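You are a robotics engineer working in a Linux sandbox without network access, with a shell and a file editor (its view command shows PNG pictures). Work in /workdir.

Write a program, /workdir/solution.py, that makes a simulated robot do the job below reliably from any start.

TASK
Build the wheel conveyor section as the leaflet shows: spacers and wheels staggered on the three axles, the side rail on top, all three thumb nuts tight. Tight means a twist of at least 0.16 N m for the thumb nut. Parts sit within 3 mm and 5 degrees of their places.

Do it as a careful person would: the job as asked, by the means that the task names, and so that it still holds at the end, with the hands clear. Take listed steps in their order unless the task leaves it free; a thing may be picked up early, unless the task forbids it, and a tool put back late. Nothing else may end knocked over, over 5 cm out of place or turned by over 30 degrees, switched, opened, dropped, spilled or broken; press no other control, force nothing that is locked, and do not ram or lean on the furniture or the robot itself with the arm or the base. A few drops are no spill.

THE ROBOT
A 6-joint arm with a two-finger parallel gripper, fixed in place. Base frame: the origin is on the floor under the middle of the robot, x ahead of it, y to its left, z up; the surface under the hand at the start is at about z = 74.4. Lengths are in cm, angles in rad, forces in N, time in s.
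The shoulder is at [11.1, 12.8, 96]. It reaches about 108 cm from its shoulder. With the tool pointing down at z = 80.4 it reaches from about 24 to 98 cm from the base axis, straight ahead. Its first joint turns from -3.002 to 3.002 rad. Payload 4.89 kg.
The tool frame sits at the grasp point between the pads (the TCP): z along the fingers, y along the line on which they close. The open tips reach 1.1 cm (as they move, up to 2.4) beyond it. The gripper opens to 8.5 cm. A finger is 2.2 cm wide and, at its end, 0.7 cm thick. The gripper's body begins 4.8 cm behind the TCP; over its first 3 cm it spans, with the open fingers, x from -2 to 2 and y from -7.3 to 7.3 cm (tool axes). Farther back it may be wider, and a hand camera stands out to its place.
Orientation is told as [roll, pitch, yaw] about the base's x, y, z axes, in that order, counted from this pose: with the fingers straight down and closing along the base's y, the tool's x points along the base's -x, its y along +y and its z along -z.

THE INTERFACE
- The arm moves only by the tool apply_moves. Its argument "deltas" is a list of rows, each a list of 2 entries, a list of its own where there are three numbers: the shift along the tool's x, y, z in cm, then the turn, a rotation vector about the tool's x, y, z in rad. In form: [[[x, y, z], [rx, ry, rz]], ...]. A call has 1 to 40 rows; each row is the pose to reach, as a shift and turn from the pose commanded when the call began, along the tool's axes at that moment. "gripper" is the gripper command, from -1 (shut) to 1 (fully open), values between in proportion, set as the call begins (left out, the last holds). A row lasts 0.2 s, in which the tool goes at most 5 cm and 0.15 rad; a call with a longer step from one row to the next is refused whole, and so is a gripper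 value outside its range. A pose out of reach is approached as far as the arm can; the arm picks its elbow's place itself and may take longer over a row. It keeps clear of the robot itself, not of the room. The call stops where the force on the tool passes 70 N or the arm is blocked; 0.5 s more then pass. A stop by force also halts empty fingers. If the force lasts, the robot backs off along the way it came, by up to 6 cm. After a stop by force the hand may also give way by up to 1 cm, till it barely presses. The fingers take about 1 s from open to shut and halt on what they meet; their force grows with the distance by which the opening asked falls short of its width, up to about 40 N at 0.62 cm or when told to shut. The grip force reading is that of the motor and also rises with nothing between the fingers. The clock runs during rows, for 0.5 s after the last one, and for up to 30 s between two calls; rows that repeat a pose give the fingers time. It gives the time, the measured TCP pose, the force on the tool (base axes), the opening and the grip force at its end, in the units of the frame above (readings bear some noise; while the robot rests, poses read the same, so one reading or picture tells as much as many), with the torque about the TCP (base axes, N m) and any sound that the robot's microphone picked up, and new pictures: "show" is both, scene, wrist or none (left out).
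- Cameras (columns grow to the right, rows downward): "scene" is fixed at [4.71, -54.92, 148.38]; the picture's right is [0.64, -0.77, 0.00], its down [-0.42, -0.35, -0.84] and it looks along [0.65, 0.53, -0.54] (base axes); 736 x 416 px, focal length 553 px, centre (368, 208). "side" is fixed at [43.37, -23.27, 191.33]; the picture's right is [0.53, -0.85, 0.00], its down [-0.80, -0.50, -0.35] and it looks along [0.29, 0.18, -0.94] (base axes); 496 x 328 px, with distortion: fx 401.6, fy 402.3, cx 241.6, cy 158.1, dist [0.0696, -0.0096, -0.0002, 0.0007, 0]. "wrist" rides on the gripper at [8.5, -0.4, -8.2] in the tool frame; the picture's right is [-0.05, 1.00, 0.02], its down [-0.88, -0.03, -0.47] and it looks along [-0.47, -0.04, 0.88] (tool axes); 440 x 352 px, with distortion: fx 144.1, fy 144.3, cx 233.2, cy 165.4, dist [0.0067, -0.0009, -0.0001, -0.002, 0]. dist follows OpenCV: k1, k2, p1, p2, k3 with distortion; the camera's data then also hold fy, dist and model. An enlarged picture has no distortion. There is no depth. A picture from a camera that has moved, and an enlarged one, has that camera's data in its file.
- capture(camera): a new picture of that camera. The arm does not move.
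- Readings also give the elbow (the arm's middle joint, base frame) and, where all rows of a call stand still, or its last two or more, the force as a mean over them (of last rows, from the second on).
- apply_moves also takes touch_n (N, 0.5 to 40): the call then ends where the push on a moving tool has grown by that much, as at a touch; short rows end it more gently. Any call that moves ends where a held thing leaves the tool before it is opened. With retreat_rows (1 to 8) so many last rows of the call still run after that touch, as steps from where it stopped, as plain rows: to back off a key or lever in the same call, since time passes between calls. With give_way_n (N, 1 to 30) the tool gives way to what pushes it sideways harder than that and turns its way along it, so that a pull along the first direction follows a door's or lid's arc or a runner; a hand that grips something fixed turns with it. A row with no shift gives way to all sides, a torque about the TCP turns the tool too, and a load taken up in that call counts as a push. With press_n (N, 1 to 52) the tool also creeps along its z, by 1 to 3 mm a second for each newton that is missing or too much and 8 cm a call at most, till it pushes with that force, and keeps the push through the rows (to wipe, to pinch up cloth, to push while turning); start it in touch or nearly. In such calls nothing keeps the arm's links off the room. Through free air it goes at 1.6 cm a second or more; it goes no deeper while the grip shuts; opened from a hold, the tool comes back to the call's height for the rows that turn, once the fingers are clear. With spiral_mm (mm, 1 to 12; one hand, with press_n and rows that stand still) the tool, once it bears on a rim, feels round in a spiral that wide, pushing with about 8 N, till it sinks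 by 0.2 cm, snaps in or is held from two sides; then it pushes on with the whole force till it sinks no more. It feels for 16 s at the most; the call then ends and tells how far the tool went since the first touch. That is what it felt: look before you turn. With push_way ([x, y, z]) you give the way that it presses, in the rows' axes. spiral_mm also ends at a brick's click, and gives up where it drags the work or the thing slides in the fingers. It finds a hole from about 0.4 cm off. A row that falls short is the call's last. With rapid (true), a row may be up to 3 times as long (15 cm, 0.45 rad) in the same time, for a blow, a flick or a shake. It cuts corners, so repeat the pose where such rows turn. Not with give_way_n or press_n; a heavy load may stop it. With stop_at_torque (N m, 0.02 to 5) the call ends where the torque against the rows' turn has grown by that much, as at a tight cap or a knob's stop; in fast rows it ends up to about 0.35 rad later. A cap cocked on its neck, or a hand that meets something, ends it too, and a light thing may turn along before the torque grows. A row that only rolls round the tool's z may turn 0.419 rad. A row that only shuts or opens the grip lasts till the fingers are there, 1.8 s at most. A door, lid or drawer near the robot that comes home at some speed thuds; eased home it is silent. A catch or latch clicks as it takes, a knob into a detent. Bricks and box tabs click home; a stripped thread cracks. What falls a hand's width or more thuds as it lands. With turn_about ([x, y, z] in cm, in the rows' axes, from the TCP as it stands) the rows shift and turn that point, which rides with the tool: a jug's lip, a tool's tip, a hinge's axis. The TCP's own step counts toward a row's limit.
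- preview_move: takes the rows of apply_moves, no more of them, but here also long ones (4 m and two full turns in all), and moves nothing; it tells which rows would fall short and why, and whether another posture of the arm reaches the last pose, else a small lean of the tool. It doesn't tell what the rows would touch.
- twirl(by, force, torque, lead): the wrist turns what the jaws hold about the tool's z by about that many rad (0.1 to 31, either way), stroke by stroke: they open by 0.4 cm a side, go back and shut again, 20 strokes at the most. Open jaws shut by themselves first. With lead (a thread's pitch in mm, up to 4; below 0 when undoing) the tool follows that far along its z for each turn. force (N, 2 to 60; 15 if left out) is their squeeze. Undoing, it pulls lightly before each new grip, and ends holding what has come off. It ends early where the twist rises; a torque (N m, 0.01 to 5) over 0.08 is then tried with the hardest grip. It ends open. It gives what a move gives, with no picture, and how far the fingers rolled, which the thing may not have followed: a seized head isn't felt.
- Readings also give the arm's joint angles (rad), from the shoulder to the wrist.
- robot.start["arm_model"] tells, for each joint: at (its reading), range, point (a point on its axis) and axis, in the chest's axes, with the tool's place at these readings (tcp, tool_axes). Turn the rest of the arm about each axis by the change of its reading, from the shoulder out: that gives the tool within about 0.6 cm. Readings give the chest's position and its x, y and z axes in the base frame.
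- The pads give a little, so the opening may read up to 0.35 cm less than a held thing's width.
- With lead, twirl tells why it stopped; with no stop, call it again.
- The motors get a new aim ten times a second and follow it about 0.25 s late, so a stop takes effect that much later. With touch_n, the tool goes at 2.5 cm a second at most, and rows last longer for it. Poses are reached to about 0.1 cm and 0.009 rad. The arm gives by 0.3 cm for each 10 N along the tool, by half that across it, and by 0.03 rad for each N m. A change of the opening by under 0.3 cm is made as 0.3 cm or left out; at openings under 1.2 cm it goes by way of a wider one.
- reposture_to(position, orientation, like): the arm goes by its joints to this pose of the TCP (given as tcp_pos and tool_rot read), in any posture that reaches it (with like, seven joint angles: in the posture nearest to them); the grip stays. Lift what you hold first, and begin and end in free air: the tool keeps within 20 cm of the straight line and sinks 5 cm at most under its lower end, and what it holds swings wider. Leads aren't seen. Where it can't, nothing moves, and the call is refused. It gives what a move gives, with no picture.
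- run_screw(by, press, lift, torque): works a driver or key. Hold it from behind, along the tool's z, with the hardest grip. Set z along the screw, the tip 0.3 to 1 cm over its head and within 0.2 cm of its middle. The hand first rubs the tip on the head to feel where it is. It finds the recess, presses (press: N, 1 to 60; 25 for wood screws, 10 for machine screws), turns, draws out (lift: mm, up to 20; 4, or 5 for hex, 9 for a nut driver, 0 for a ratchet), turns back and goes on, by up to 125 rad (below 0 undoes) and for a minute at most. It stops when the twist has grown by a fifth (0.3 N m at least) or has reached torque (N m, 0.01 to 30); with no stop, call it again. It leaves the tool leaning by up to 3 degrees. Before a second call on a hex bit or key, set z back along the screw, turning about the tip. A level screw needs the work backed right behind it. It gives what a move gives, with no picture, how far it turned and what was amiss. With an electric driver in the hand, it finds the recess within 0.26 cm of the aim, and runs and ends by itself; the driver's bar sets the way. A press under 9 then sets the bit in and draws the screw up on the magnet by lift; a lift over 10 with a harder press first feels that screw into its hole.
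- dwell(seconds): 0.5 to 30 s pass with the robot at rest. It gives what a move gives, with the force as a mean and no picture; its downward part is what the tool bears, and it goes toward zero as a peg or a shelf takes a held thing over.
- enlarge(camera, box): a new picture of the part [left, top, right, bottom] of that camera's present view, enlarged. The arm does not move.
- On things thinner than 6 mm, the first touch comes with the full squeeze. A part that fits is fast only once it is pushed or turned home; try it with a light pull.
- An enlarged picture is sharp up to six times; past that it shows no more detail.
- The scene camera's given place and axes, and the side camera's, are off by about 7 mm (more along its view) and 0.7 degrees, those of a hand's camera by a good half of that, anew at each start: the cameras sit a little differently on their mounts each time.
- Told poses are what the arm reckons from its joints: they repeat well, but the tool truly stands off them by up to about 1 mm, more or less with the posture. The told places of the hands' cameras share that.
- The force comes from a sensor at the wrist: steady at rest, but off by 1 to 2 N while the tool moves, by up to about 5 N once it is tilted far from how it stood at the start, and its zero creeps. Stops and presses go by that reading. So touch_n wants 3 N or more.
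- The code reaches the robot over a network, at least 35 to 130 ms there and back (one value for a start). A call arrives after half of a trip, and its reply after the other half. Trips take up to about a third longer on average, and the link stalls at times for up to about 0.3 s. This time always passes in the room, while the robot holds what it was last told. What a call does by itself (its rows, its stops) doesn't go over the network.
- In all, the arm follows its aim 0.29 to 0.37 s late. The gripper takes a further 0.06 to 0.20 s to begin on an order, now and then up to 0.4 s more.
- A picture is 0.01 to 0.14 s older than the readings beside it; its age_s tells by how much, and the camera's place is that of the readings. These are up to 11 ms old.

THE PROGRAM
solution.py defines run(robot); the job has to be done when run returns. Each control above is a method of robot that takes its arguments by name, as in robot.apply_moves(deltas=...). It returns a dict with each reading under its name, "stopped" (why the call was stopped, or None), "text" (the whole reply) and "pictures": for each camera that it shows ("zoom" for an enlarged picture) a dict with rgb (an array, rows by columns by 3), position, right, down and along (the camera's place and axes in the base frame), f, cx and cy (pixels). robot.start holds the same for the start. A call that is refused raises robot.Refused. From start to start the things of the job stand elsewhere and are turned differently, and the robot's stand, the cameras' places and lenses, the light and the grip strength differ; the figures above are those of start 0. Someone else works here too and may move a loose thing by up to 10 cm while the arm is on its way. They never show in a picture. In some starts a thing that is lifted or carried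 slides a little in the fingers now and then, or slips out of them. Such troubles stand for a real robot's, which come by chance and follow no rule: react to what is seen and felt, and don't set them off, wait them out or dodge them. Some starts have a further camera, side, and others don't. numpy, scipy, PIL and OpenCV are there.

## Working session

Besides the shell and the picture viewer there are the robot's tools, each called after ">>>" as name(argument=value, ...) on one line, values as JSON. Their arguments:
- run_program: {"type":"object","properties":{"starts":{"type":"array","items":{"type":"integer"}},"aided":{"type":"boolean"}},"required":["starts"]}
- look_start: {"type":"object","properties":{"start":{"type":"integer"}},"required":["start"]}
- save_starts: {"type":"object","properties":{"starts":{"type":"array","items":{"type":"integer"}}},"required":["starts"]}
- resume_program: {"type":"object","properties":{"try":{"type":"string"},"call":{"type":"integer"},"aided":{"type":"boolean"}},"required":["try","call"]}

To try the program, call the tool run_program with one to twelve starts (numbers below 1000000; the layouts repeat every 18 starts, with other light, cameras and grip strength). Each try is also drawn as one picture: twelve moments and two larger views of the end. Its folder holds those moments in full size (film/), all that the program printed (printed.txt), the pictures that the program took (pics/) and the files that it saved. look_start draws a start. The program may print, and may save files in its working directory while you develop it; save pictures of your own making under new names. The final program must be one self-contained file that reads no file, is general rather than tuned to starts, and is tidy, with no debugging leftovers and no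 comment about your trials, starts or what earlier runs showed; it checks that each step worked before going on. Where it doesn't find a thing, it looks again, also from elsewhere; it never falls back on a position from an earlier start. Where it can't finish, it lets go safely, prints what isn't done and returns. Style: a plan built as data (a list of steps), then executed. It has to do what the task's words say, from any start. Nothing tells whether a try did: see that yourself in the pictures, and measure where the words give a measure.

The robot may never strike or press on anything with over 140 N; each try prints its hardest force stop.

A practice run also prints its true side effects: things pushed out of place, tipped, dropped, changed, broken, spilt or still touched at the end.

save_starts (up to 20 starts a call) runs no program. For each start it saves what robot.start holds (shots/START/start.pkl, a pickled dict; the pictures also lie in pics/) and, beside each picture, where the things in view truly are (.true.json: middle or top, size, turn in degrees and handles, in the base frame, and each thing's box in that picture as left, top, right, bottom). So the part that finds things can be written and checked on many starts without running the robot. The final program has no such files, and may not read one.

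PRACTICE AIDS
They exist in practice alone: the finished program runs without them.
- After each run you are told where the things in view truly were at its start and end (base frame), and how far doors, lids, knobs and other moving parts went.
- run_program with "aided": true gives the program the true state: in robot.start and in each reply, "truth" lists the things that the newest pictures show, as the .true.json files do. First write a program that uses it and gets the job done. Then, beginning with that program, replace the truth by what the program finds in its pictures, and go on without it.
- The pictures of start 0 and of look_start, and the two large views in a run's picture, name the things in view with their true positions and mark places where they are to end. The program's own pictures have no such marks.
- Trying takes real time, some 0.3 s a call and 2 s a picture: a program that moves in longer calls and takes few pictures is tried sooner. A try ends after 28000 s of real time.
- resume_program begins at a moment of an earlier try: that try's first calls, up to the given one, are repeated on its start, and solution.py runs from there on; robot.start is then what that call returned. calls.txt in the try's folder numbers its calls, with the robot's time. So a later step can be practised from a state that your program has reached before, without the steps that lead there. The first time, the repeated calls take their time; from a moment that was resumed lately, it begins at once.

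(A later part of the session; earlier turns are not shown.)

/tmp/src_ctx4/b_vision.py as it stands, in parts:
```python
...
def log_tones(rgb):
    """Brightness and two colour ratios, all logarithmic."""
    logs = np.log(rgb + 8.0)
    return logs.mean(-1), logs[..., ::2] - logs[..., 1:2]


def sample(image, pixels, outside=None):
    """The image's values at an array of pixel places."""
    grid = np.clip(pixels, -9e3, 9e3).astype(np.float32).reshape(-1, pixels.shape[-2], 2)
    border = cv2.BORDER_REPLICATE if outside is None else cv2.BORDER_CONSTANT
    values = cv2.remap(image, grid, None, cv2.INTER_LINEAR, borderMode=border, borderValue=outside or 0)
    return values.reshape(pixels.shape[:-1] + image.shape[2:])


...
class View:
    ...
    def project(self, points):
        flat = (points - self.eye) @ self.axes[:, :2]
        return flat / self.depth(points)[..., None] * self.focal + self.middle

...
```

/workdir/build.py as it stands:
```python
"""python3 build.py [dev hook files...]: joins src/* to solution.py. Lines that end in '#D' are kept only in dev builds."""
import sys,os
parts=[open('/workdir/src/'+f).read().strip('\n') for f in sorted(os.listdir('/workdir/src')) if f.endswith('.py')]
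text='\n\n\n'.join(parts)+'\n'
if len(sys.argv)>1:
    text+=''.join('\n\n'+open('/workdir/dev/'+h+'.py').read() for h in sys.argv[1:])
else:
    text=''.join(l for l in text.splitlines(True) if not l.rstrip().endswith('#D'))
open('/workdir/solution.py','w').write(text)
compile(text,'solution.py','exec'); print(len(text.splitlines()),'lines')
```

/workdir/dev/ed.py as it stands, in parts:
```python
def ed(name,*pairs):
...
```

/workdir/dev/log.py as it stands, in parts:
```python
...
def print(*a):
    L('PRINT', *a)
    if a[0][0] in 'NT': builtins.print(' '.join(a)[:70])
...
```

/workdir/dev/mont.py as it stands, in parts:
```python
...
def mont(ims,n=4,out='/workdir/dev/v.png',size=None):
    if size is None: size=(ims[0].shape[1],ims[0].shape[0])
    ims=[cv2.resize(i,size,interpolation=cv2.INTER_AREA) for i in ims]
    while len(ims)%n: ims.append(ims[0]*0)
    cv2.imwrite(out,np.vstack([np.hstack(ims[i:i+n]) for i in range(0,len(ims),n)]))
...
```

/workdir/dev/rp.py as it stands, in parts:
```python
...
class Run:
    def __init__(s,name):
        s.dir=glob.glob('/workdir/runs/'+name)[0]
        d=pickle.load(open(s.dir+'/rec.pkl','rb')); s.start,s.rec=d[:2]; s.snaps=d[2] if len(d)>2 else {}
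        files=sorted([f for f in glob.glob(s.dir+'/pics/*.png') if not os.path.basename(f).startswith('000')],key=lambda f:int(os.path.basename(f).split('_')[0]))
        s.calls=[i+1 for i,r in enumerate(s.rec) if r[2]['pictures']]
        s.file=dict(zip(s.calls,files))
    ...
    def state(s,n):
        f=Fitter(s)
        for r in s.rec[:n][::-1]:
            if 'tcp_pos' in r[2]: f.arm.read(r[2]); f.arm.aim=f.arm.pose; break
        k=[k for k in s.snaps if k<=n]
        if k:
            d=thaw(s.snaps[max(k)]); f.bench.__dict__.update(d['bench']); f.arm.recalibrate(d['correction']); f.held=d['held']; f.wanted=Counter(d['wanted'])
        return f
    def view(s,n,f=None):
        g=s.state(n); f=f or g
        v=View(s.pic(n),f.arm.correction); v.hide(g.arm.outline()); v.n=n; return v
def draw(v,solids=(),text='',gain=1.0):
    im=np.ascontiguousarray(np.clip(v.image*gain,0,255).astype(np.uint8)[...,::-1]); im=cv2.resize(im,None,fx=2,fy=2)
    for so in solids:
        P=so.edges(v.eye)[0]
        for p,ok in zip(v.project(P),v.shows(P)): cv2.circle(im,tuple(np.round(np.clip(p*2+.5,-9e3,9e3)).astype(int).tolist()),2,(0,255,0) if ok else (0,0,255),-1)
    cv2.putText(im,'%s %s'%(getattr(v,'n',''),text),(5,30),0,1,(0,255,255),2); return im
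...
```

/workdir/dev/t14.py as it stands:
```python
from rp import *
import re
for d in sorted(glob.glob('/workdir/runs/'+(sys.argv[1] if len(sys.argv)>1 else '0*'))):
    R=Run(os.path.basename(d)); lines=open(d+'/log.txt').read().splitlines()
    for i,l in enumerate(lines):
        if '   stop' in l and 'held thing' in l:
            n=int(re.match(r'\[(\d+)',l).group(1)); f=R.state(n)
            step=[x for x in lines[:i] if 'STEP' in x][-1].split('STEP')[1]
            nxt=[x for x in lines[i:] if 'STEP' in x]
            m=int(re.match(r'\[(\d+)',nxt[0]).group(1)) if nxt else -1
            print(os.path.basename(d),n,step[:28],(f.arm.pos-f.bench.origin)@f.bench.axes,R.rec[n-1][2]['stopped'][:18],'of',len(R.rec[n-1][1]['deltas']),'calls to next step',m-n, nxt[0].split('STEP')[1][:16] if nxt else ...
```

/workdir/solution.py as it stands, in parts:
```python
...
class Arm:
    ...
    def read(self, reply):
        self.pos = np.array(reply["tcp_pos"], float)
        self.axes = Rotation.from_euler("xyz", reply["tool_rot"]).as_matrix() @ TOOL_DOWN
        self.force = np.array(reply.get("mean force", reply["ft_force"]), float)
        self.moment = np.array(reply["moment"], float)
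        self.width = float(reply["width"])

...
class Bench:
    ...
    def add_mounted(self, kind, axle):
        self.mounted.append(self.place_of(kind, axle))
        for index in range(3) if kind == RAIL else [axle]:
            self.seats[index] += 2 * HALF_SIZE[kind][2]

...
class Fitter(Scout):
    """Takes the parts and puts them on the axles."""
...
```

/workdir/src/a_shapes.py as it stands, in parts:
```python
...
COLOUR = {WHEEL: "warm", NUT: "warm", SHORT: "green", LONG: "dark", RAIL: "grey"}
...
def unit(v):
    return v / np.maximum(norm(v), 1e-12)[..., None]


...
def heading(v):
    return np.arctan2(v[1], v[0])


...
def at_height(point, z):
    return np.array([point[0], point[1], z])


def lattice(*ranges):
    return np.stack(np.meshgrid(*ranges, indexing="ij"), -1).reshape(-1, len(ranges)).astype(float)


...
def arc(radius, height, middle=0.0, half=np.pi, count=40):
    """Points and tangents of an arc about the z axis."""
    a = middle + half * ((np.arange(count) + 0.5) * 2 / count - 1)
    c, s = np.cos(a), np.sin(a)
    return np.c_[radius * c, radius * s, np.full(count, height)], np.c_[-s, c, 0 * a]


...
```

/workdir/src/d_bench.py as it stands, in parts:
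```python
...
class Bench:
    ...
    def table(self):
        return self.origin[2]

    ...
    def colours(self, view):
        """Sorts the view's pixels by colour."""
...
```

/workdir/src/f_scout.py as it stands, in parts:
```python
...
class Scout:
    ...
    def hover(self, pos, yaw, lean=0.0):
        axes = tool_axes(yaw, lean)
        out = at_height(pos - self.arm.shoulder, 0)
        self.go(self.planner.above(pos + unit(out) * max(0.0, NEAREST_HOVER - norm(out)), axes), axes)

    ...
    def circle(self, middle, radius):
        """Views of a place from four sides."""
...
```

```bash
cd /workdir/dev && cat > t20.py <<'EOF'
from rp import *
ims=[]
for name in ['022_start75','022_start77','022_start76','022_start71']:
    r=Run(name)
    for k,n in enumerate(r.calls[-3:]):
        f=r.state(n); v=r.view(n)
        part=f.bench.mounted[-4+(k if name[-2:] in('76','71') else 0)]
        wall = part.centre + arc(part.half[0], -0.3, heading(v.eye - part.centre), 0.9, 12)[0]
        im=draw(v,[],name)
        for p in v.project(wall): cv2.circle(im,tuple(np.round(p*2+.5).astype(int).tolist()),2,(0,255,0),-1)
        ims.append(im)
        light,tint=log_tones(sample(v.image,v.project(wall)))
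        print(name,n,light.mean(),tint.mean(0),f.bench.tints)
mont(ims,3,size=(600,480))
EOF
python3 t20.py; cat mont.py
```

```text
022_start75 563 3.3329098 [ 0.21 -0.06] {'table': array([ 0.02, -0.16], dtype=float32), 'blue': array([-0.23,  0.37], dtype=float32), 'grey': array([-0.08,  0.11], dtype=float32)}
022_start75 567 3.3388367 [ 0.21 -0.06] {'table': array([ 0.02, -0.16], dtype=float32), 'blue': array([-0.23,  0.37], dtype=float32), 'grey': array([-0.08,  0.11], dtype=float32)}
022_start75 571 3.4249306 [ 0.21 -0.06] {'table': array([ 0.02, -0.16], dtype=float32), 'blue': array([-0.23,  0.37], dtype=float32), 'grey': array([-0.08,  0.11], dtype=float32)}
022_start77 638 3.511824 [0.36 0.03] {'table': array([ 0.14, -0.13], dtype=float32), 'blue': array([-0.18,  0.18], dtype=float32), 'grey': array([0.03, 0.06], dtype=float32)}
022_start77 642 3.4320154 [0.35 0.03] {'table': array([ 0.14, -0.13], dtype=float32), 'blue': array([-0.18,  0.18], dtype=float32), 'grey': array([0.03, 0.06], dtype=float32)}
022_start77 646 3.432532 [0.36 0.03] {'table': array([ 0.14, -0.13], dtype=float32), 'blue': array([-0.18,  0.18], dtype=float32), 'grey': array([0.03, 0.06], dtype=float32)}
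022_start76 549 3.1127102 [ 0.28 -0.14] {'table': array([ 0.11, -0.14], dtype=float32), 'blue': array([-0.16,  0.13], dtype=float32), 'grey': array([-0.02, -0.03], dtype=float32)}
022_start76 551 3.5164719 [-0.26 -0.52] {'table': array([ 0.11, -0.14], dtype=float32), 'blue': array([-0.16,  0.13], dtype=float32), 'grey': array([-0.02, -0.03], dtype=float32)}
022_start76 553 3.0658865 [ 0.28 -0.15] {'table': array([ 0.11, -0.14], dtype=float32), 'blue': array([-0.16,  0.13], dtype=float32), 'grey': array([-0.02, -0.03], dtype=float32)}
022_start71 559 3.5203238 [ 0.27 -0.1 ] {'table': array([ 0.15, -0.17], dtype=float32), 'blue': array([-0.04,  0.26], dtype=float32), 'grey': array([0.01, 0.01], dtype=float32)}
022_start71 561 3.9107096 [-0.28 -0.47] {'table': array([ 0.15, -0.17], dtype=float32), 'blue': array([-0.04,  0.26], dtype=float32), 'grey': array([0.01, 0.01], dtype=float32)}
022_start71 563 3.5715437 [ 0.24 -0.13] {'table': array([ 0.15, -0.17], dtype=float32), 'blue': array([-0.04,  0.26], dtype=float32), 'grey': array([0.01, 0.01], dtype=float32)}
import sys,cv2,numpy as np,glob
def mont(ims,n=4,out='/workdir/dev/v.png',size=None):
    if size is None: size=(ims[0].shape[1],ims[0].shape[0])
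    ims=[cv2.resize(i,size,interpolation=cv2.INTER_AREA) for i in ims]
    while len(ims)%n: ims.append(ims[0]*0)
    cv2.imwrite(out,np.vstack([np.hstack(ims[i:i+n]) for i in range(0,len(ims),n)]))
if __name__=='__main__':
    n=int(sys.argv[1]); ims=[]
    for f in sys.argv[2:]:
        im=cv2.imread(f); cv2.putText(im,f.split('/')[-1][:-4],(3,14),0,.5,(0,255,255),1); ims.append(im)
    mont(ims,n)
```

View /workdir/dev/v.png

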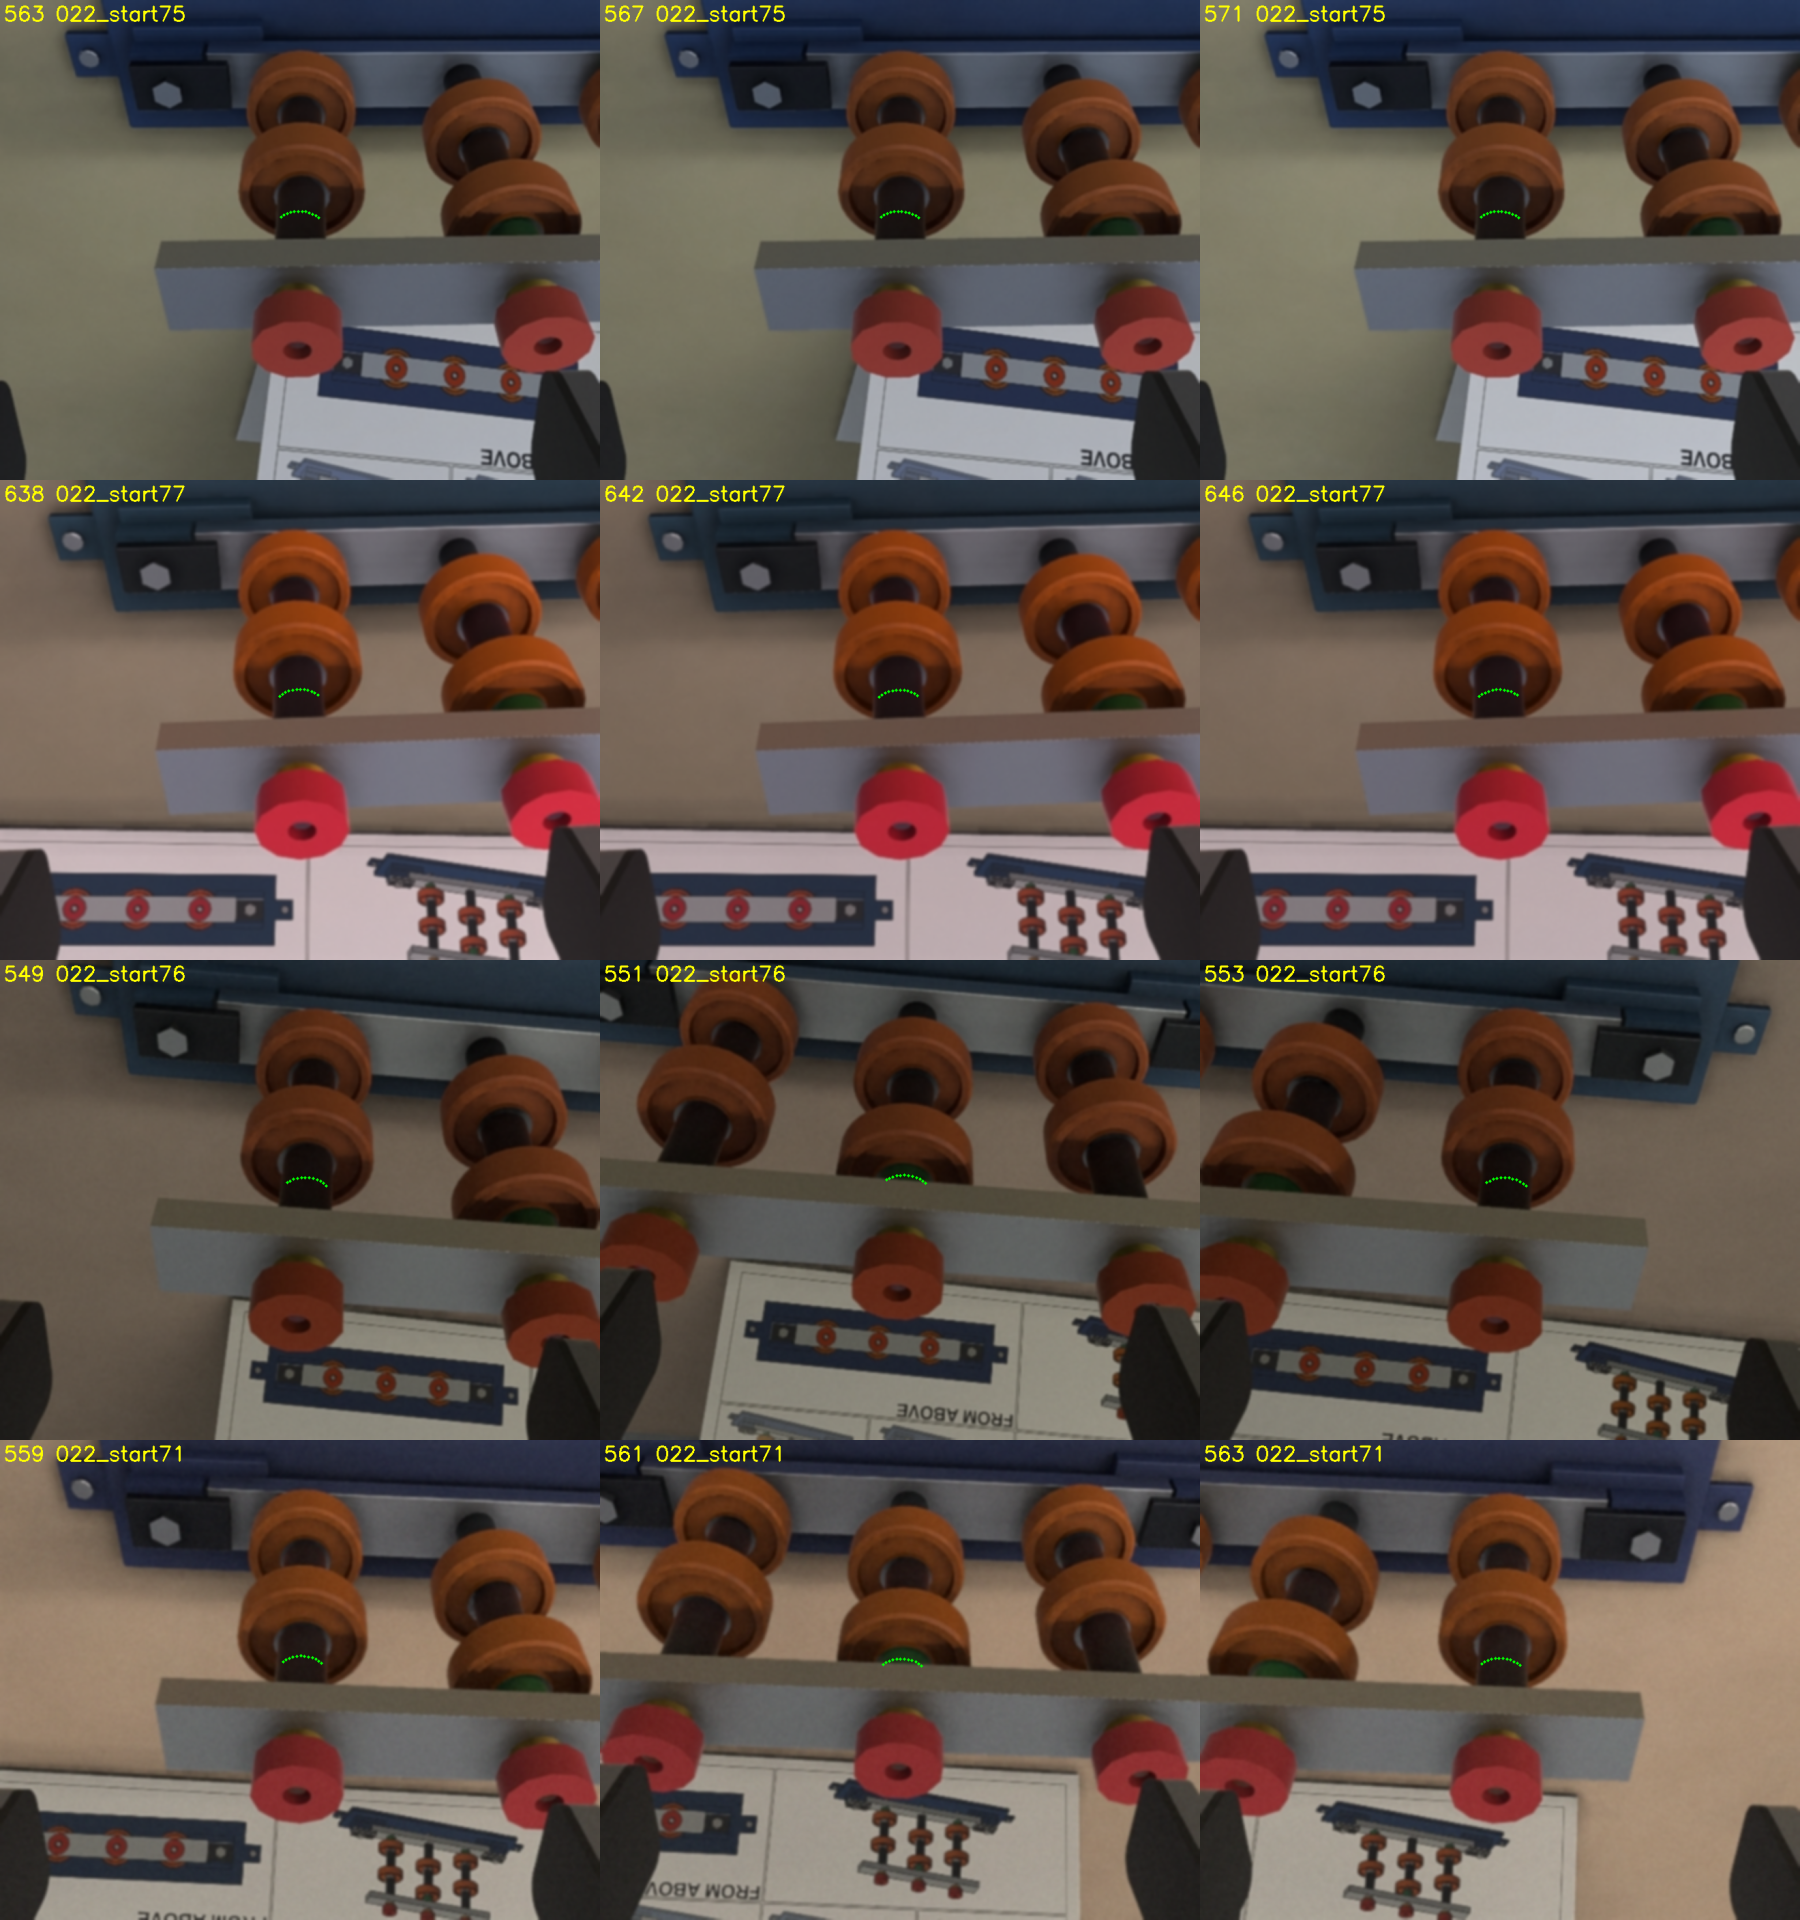

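```bash
cd /workdir/dev && cat ed.py && cat > e1.py <<'EOF'
from ed import ed
ed('d_', '''    def colours(self, view):
        """Sorts the view's pixels by colour."""''', '''    def colours(self, view, warmth=0.18):
        """Sorts the view's pixels by colour; warm ones are redder by `warmth` than table and metal."""''',
 'max(table[0], grey[0]) + 0.18', 'max(table[0], grey[0]) + warmth')
ed('g_', '''"""Whether the near side of a mounted spacer shows its colour."""''', '''"""Whether the near side of a mounted spacer shows its colour, allowing for the glow of the wheel below."""''',
 'arc(part.half[0], -0.3,', 'arc(part.half[0], -0.4 * part.scale,',
 'self.bench.colours(view)[COLOUR', 'self.bench.colours(view, warmth=0.35)[COLOUR',
 'self.hover(at_height(part.centre + 6 * bench.axes[:, 1], bench.table + 24), bench.facing, -0.3)',
 'self.hover(part.top + bench.axes @ [0, 6, 7], bench.facing, -0.3)')
EOF
python3 e1.py && cat > t21.py <<'EOF'
from rp import *
def L(*a): pass
import rp; rp.L=L
for s in range(66,78):
    r=Run('022_start%d'%s); out=[]
    for k,n in enumerate(r.calls[-3:]):
        f=r.state(n); v=r.view(n)
        part=f.bench.mounted[-4+(k if s not in(75,77) else 0)]
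        wall = part.centre + arc(part.half[0], -0.4*part.scale, heading(v.eye - part.centre), 0.9, 12)[0]
        colour = f.bench.colours(v,0.35)[COLOUR[part.kind]].astype(np.float32)
        out.append(sample(colour, v.project(wall)).mean())
    print(s,np.array(out))
EOF
python3 t21.py; ls ../shots | wc -l; ls ../shots/5 ../shots/5/pics; python3 -c "
import json,glob
d=json.load(open(glob.glob('../shots/5/pics/*scene.true.json')[0])); print(json.dumps(d)[:1500])"
```

```text
def ed(name,*pairs):
    import glob
    p=glob.glob('/workdir/src/'+name+'*')[0] if '/' not in name else name
    s=open(p).read()
    for a,b in zip(pairs[::2],pairs[1::2]):
        if isinstance(a,tuple):
            i=s.index(a[0]); j=s.index(a[1],i+1) if a[1] else len(s); s=s[:i]+b+s[j:]
        else:
            assert s.count(a)==1,(s.count(a),a); s=s.replace(a,b)
    open(p,'w').write(s)
66 [1.   0.82 1.  ]
67 [1. 1. 1.]
68 [1. 1. 1.]
69 [1. 1. 1.]
70 [1.   0.97 1.  ]
71 [1.   0.87 1.  ]
72 [1.   0.84 1.  ]
73 [1. 1. 1.]
74 [1. 1. 1.]
75 [1. 1. 1.]
76 [1.   0.83 1.  ]
77 [1. 1. 1.]
58
../shots/5:
pics
start.pkl

../shots/5/pics:
000_scene.json
000_scene.png
000_scene.true.json
000_side.json
000_side.png
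000_side.true.json
000_wrist.json
000_wrist.png
000_wrist.true.json
{"time_s": 0.0, "things": [{"name": "short spacer", "centre": [62.1, -6.0, 74.4], "size": [1.7, 1.7, 1.3], "yaw": -67.0, "tilt": 0, "foot_top_z": [73.7, 75.1], "box": [360, 242, 366, 250]}, {"name": "skate wheel", "centre": [45.7, -17.8, 74.5], "size": [4.6, 4.6, 1.5], "yaw": 69.0, "tilt": 0, "foot_top_z": [73.7, 75.2], "box": [434, 234, 453, 249]}, {"name": "long spacer", "centre": [72.6, -38.4, 75.5], "size": [1.7, 1.7, 3.6], "yaw": -56.0, "tilt": 0, "foot_top_z": [73.7, 77.4], "box": [385, 165, 391, 179]}, {"name": "skate wheel", "centre": [62.9, -1.1, 74.5], "size": [4.6, 4.6, 1.5], "yaw": -26.0, "tilt": 0, "foot_top_z": [73.7, 75.2], "box": [340, 248, 359, 264]}, {"name": "long spacer", "centre": [62.8, -52.5, 75.5], "size": [1.7, 1.7, 3.6], "yaw": 172.0, "tilt": 0, "foot_top_z": [73.7, 77.4], "box": [436, 153, 442, 166]}, {"name": "long spacer", "centre": [62.4, -48.2, 75.5], "size": [1.7, 1.7, 3.6], "yaw": 175.0, "tilt": 0, "foot_top_z": [73.7, 77.4], "box": [430, 160, 437, 173]}, {"name": "skate wheel", "centre": [59.5, -31.2, 74.5], "size": [4.6, 4.6, 1.5], "yaw": -47.0, "tilt": 0, "foot_top_z": [73.7, 75.2], "box": [409, 193, 426, 206]}, {"name": "long spacer", "centre": [75.8, -16.0, 75.5], "size": [1.7, 1.7, 3.6], "yaw": -5.0, "tilt": 0, "foot_top_z": [73.7, 77.4], "box": [335, 199, 340, 214]}, {"name": "skate wheel", "centre": [78.4, -7.6, 74.5], "size": [4.6, 4.6, 1.5], "yaw": 165.0, "tilt": 0, "foot_top_z": [73.7, 75.2], "box": [303, 215, 321, 230]}, {"name": "
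```

```bash
cd /workdir/dev && cat > t22.py <<'EOF'
from rp import *
ims=[]
seen=set()
for d in sorted(glob.glob('/workdir/runs/0[12]*_start*'))[::-1]:
    s=int(d.split('start')[-1])
    if s in seen or not os.path.exists(d+'/rec.pkl'): continue
    try:
        r=Run(os.path.basename(d))
        f=r.state(len(r.rec)); lf=f.bench.leaflet[0]
    except Exception as e: print(d,e); continue
    cand=[]
    for n in r.calls[1:5]:
        v=r.view(n,f); cand.append((v.axes[:,2]@unit(lf.centre-v.eye)-0.0*n,v))
    v=max(cand,key=lambda c:c[0])[1]
    g=lattice(np.linspace(1,-1,300)*lf.half[1],np.linspace(-1,1,400)*lf.half[0],[0])[:,[1,0,2]].reshape(300,400,3)
    im=sample(v.image,v.project(lf.centre+g@lf.axes.T),outside=0)
    im=np.ascontiguousarray(np.clip(im*220/np.percentile(im,90),0,255).astype(np.uint8)[...,::-1]); cv2.putText(im,str(s),(5,25),0,.8,(255,0,255),2)
    ims.append(im); seen.add(s)
print(len(ims))
mont(ims[:25],5); mont(ims[25:50],5,out='v2.png')
EOF
python3 t22.py
```

```text
24Traceback (most recent call last):
  File "/workdir/dev/t22.py", line 20, in <module>
    mont(ims[:25],5); mont(ims[25:50],5,out='v2.png')
                      ~~~~^^^^^^^^^^^^^^^^^^^^^^^^^^^
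  File "/workdir/dev/mont.py", line 3, in mont
    if size is None: size=(ims[0].shape[1],ims[0].shape[0])
                           ~~~^^^
IndexError: list index out of range
```

View /workdir/dev/v.png

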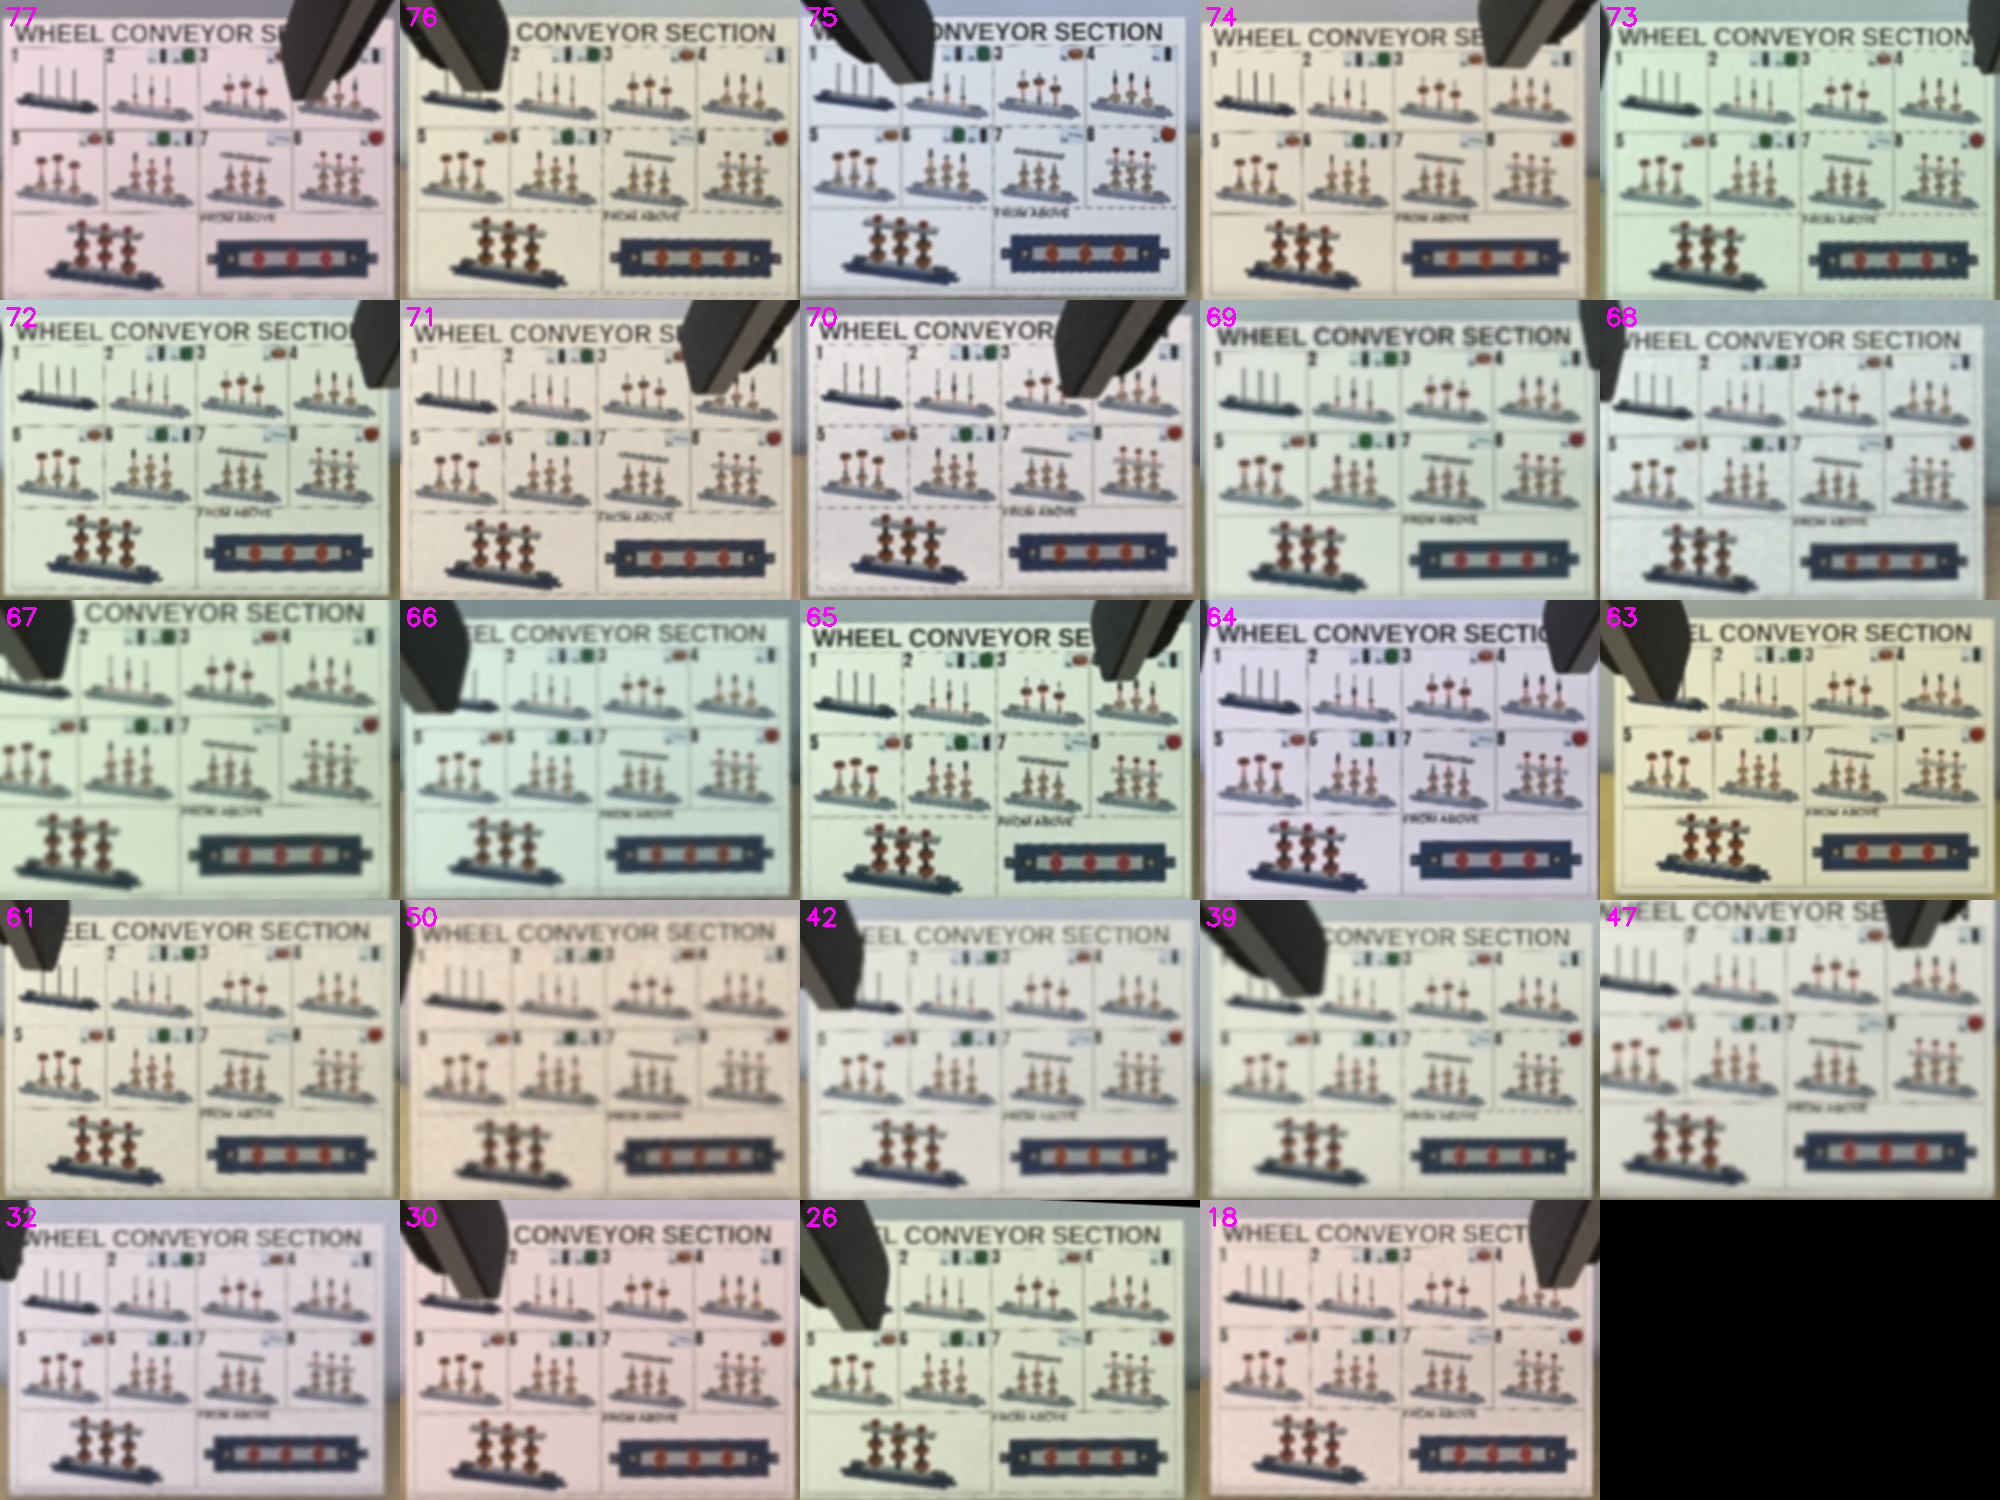

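```bash
cd /workdir && for s in 66 68 72 74; do echo == $s; grep -B4 -A6 "didn't close" runs/022_start$s/log.txt | cut -c1-200; done; cd dev; python3 t14.py '022*' | cut -c1-200; cat > t23.py <<'EOF'
from rp import *
ims=[]
for s,c in ((66,333),(68,143),(72,233),(74,175)):
    r=Run('022_start%d'%s)
    a=[n for n in r.calls if n<c][-2:]+[n for n in r.calls if n>c][:1]
    for n in a: ims.append(draw(r.view(n),[],str(s)))
mont(ims,6,size=(330,264))
EOF
python3 t23.py
```

```text
== 66
[325 p123 t471]   choose (<wheel [56.56  7.9  75.19] ax[0. 0. 1.] s0.937 q0.82>, 'yaw 0.00 tilt 0.00', 6.1)
[328 p124 t476]   refit <wheel [56.52  7.9  75.19] ax[0. 0. 1.] s0.937 q0.97>
[330 p125 t480]   refit <wheel [57.03  8.3  75.19] ax[0. 0. 1.] s0.937 q0.03>
[331 p125 t482]    closed 0.0 4.499161707977597 [0. 0. 1.]
[333 p125 t486] PRINT put a wheel on the middle axle (layer 4): the fingers didn't close on the wheel
[337 p126 t492]   glance ({}, [<side rail [25.83 73.83 75.01] ax[0. 0. 1.] s0.937 q0.61>])
[337 p126 t492]   choose (<wheel [52.31 13.87 75.19] ax[0. 0. 1.] s0.937 q0.98>, 'yaw 0.00 tilt 0.00', 6.1)
[340 p127 t497]   refit <wheel [52.32 13.86 75.19] ax[0. 0. 1.] s0.937 q0.96>
[342 p128 t501]   refit <wheel [52.32 13.86 75.19] ax[0. 0. 1.] s0.937 q1.00>
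[344 p128 t504]    closed 4.48 4.499161707977597 [0. 0. 1.]
[345 p128 t506]   take (<wheel [0.11 0.   1.6 ] ax[-0.  0. -1.] s0.936 q0.00>, 4.48)
== 68
[135 p80 t160]   choose (<short spacer [51.65  7.71 75.24] ax[0. 0. 1.] s1.066 q0.95>, 'yaw 0.00 tilt 0.00', 3.5)
[138 p81 t165]   refit <short spacer [51.6   7.7  75.24] ax[0. 0. 1.] s1.066 q0.98>
[140 p82 t169]   refit <short spacer [51.18  7.96 75.24] ax[0. 0. 1.] s1.066 q0.30>
[141 p82 t170]    closed 0.0 1.9184752252071207 [0. 0. 1.]
[143 p82 t173] PRINT put a short spacer on the left axle (layer 1): the fingers didn't close on the short spacer
[147 p83 t179]   glance ({}, [])
[147 p83 t179]   choose (<short spacer [59.14  4.98 75.24] ax[0. 0. 1.] s1.066 q0.99>, 'yaw 0.00 tilt 0.00', 3.5)
[150 p84 t184]   refit <short spacer [59.05  4.91 75.24] ax[0. 0. 1.] s1.066 q0.96>
[152 p85 t188]   refit <short spacer [59.04  4.9  75.24] ax[0. 0. 1.] s1.066 q0.98>
[154 p85 t191]    closed 1.8 1.9184752252071207 [0. 0. 1.]
[155 p85 t192]   take (<short spacer [-0.03  0.    1.9 ] ax[ 0. -0. -1.] s1.068 q0.00>, 1.8)
== 72
[225 p127 t300]   choose (<wheel [73.09 25.93 75.21] ax[0. 0. 1.] s0.979 q0.95>, 'yaw 0.00 tilt 0.00', 6.3)
[228 p128 t305]   refit <wheel [73.13 25.91 75.21] ax[0. 0. 1.] s0.979 q0.98>
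[230 p129 t309]   refit <wheel [73.11 25.94 75.21] ax[0. 0. 1.] s0.979 q0.03>
[231 p129 t311]    closed 0.0 4.6977450762135025 [0. 0. 1.]
[233 p129 t314] PRINT put a wheel on the left axle (layer 2): the fingers didn't close on the wheel
[237 p130 t320]   glance ({}, [])
[237 p130 t320]   choose (<wheel [66.57 -5.14 75.21] ax[0. 0. 1.] s0.979 q0.94>, 'yaw 0.00 tilt 0.00', 6.3)
[240 p131 t327]   refit <wheel [66.68 -5.1  75.21] ax[0. 0. 1.] s0.979 q0.98>
[242 p132 t331]   refit <wheel [66.65 -5.09 75.21] ax[0. 0. 1.] s0.979 q1.00>
[244 p132 t334]    closed 4.55 4.6977450762135025 [0. 0. 1.]
[245 p132 t336]   take (<wheel [-0.08  0.    1.68] ax[ 0.  0. -1.] s0.986 q0.00>, 4.55)
== 74
[167 p95 t207]   choose (<wheel [50.01 64.13 75.09] ax[0. 0. 1.] s1.009 q0.84>, 'yaw -0.79 tilt 0.00', 6.4)
[170 p96 t213]   refit <wheel [50.05 64.11 75.09] ax[0. 0. 1.] s1.009 q0.97>
[172 p97 t217]   refit <wheel [50.43 64.74 75.09] ax[0. 0. 1.] s1.009 q0.02>
[173 p97 t219]    closed 0.0 4.841943886088367 [0. 0. 1.]
[175 p97 t222] PRINT put a wheel on the right axle (layer 2): the fingers didn't close on the wheel
[179 p98 t229]   glance ({}, [])
[179 p98 t229]   choose (<wheel [70.9  48.77 75.09] ax[0. 0. 1.] s1.009 q0.93>, 'yaw -0.52 tilt 0.00', 6.4)
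[182 p99 t235]   refit <wheel [70.92 48.76 75.09] ax[0. 0. 1.] s1.009 q0.99>
[184 p100 t239]   refit <wheel [70.94 48.76 75.09] ax[0. 0. 1.] s1.009 q1.00>
[186 p100 t243]    closed 4.81 4.841943886088367 [0. 0. 1.]
[187 p100 t244]   take (<wheel [0.12 0.   1.59] ax[-0.01 -0.   -1.  ] s1.005 q0.00>, 4.81)
022_start69 392  put a long spacer on the le [-22.59  19.08   9.66] stopped in row 9:  of 24 calls to next step 42  put the side ra
022_start70 207  put a wheel on the left axl [22.25 -3.48 12.52] stopped in row 9:  of 17 calls to next step 54  put a long spac
022_start76 497  set a thumb nut on the left [35.91 16.94  5.02] stopped in row 6:  of 6 calls to next step 23  tighten the lef
```

View /workdir/dev/v.png

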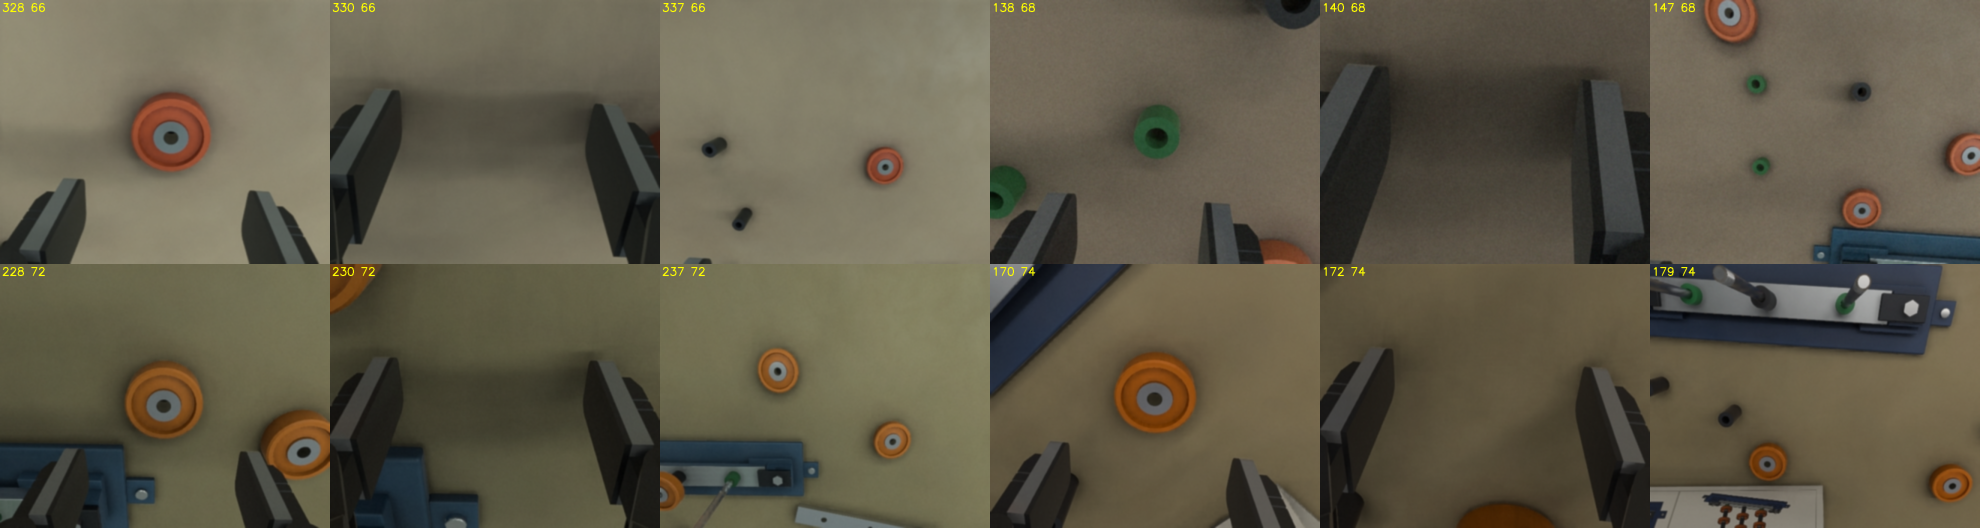

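```bash
cd /workdir && cat > dev/x_skip.py <<'EOF'
_mount0 = Fitter.mount
def _mount_skip(self, kind, axle):
    k = int(abs(self.bench.origin[0]) * 1000) % 3
    if len(self.bench.mounted) == 12 + k:
        print('SKIPPED', kind, axle)
        self.bench.add_mounted(kind, axle); self.wanted[kind] -= 1
        return
    return _mount0(self, kind, axle)
Fitter.mount = _mount_skip
EOF
python3 build.py && python3 - <<'EOF'
import ast,re,collections
s=open('/workdir/solution.py').read(); t=ast.parse(s)
words=collections.Counter(re.findall(r'[A-Za-z_]\w*',s))
for n in ast.walk(t):
    if isinstance(n,(ast.FunctionDef,ast.ClassDef)) and words[n.name]<2: print('unused def',n.name)
    if isinstance(n,ast.FunctionDef):
        loads={x.id for x in ast.walk(n) if isinstance(x,ast.Name) and isinstance(x.ctx,ast.Load)}
        st={x.id for x in ast.walk(n) if isinstance(x,ast.Name) and isinstance(x.ctx,ast.Store)}|{a.arg for a in n.args.args}
        u=st-loads-{'_'}
        if u: print(n.name,'unused',u)
for n in t.body:
    if isinstance(n,ast.Assign):
        for x in ast.walk(n.targets[0]):
            if isinstance(x,ast.Name) and words[x.id]<2: print('unused const',x.id)
    if isinstance(n,(ast.Import,ast.ImportFrom)):
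        for a in n.names:
            if words[a.asname or a.name]<2: print('unused import',a.name)
al={x.attr for x in ast.walk(t) if isinstance(x,ast.Attribute) and isinstance(x.ctx,ast.Load)}
print('attrs never read',{x.attr for x in ast.walk(t) if isinstance(x,ast.Attribute) and isinstance(x.ctx,ast.Store)}-al)
print([i+1 for i,l in enumerate(s.splitlines()) if len(l)>120], 'L(' in re.sub(r'\w+L\(','',s))
print([l for l in s.splitlines() if '#' in l])
EOF
python3 build.py log x_skip; du -sh runs; df -h /workdir | tail -1
```

```text
1804 lines
grasp_at unused {'self'}
sight_wheel unused {'self'}
attrs never read {'force'}
[] False
["# The leaflet's layers from the bottom up, one entry for each axle.", "# The kit's proportions. Its scale, like every place, is measured at run time.", '# Round things: where the outer wall begins and ends, and the circles on either face.', '# A thing counts as seen when this share of its edges is found.', '# ---------------------------------------------------------------- geometry', '# ---------------------------------------------------------------- pictures', '# ---------------------------------------------------------------- the arm', '# ---------------------------------------------------------------- the bench', '# ---------------------------------------------------------------- planning moves', '# ---------------------------------------------------------------- finding things', '# Poses for calibrating the camera: left, front and height from the fixture, yaw, lean.', '# Poses for looking over the table: left and front from the fixture, and yaw.', '# ---------------------------------------------------------------- assembling', '# ---------------------------------------------------------------- the plan']
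1888 lines
1.2G	runs
/dev/vda        252G  3.1G   79G   4% /
```

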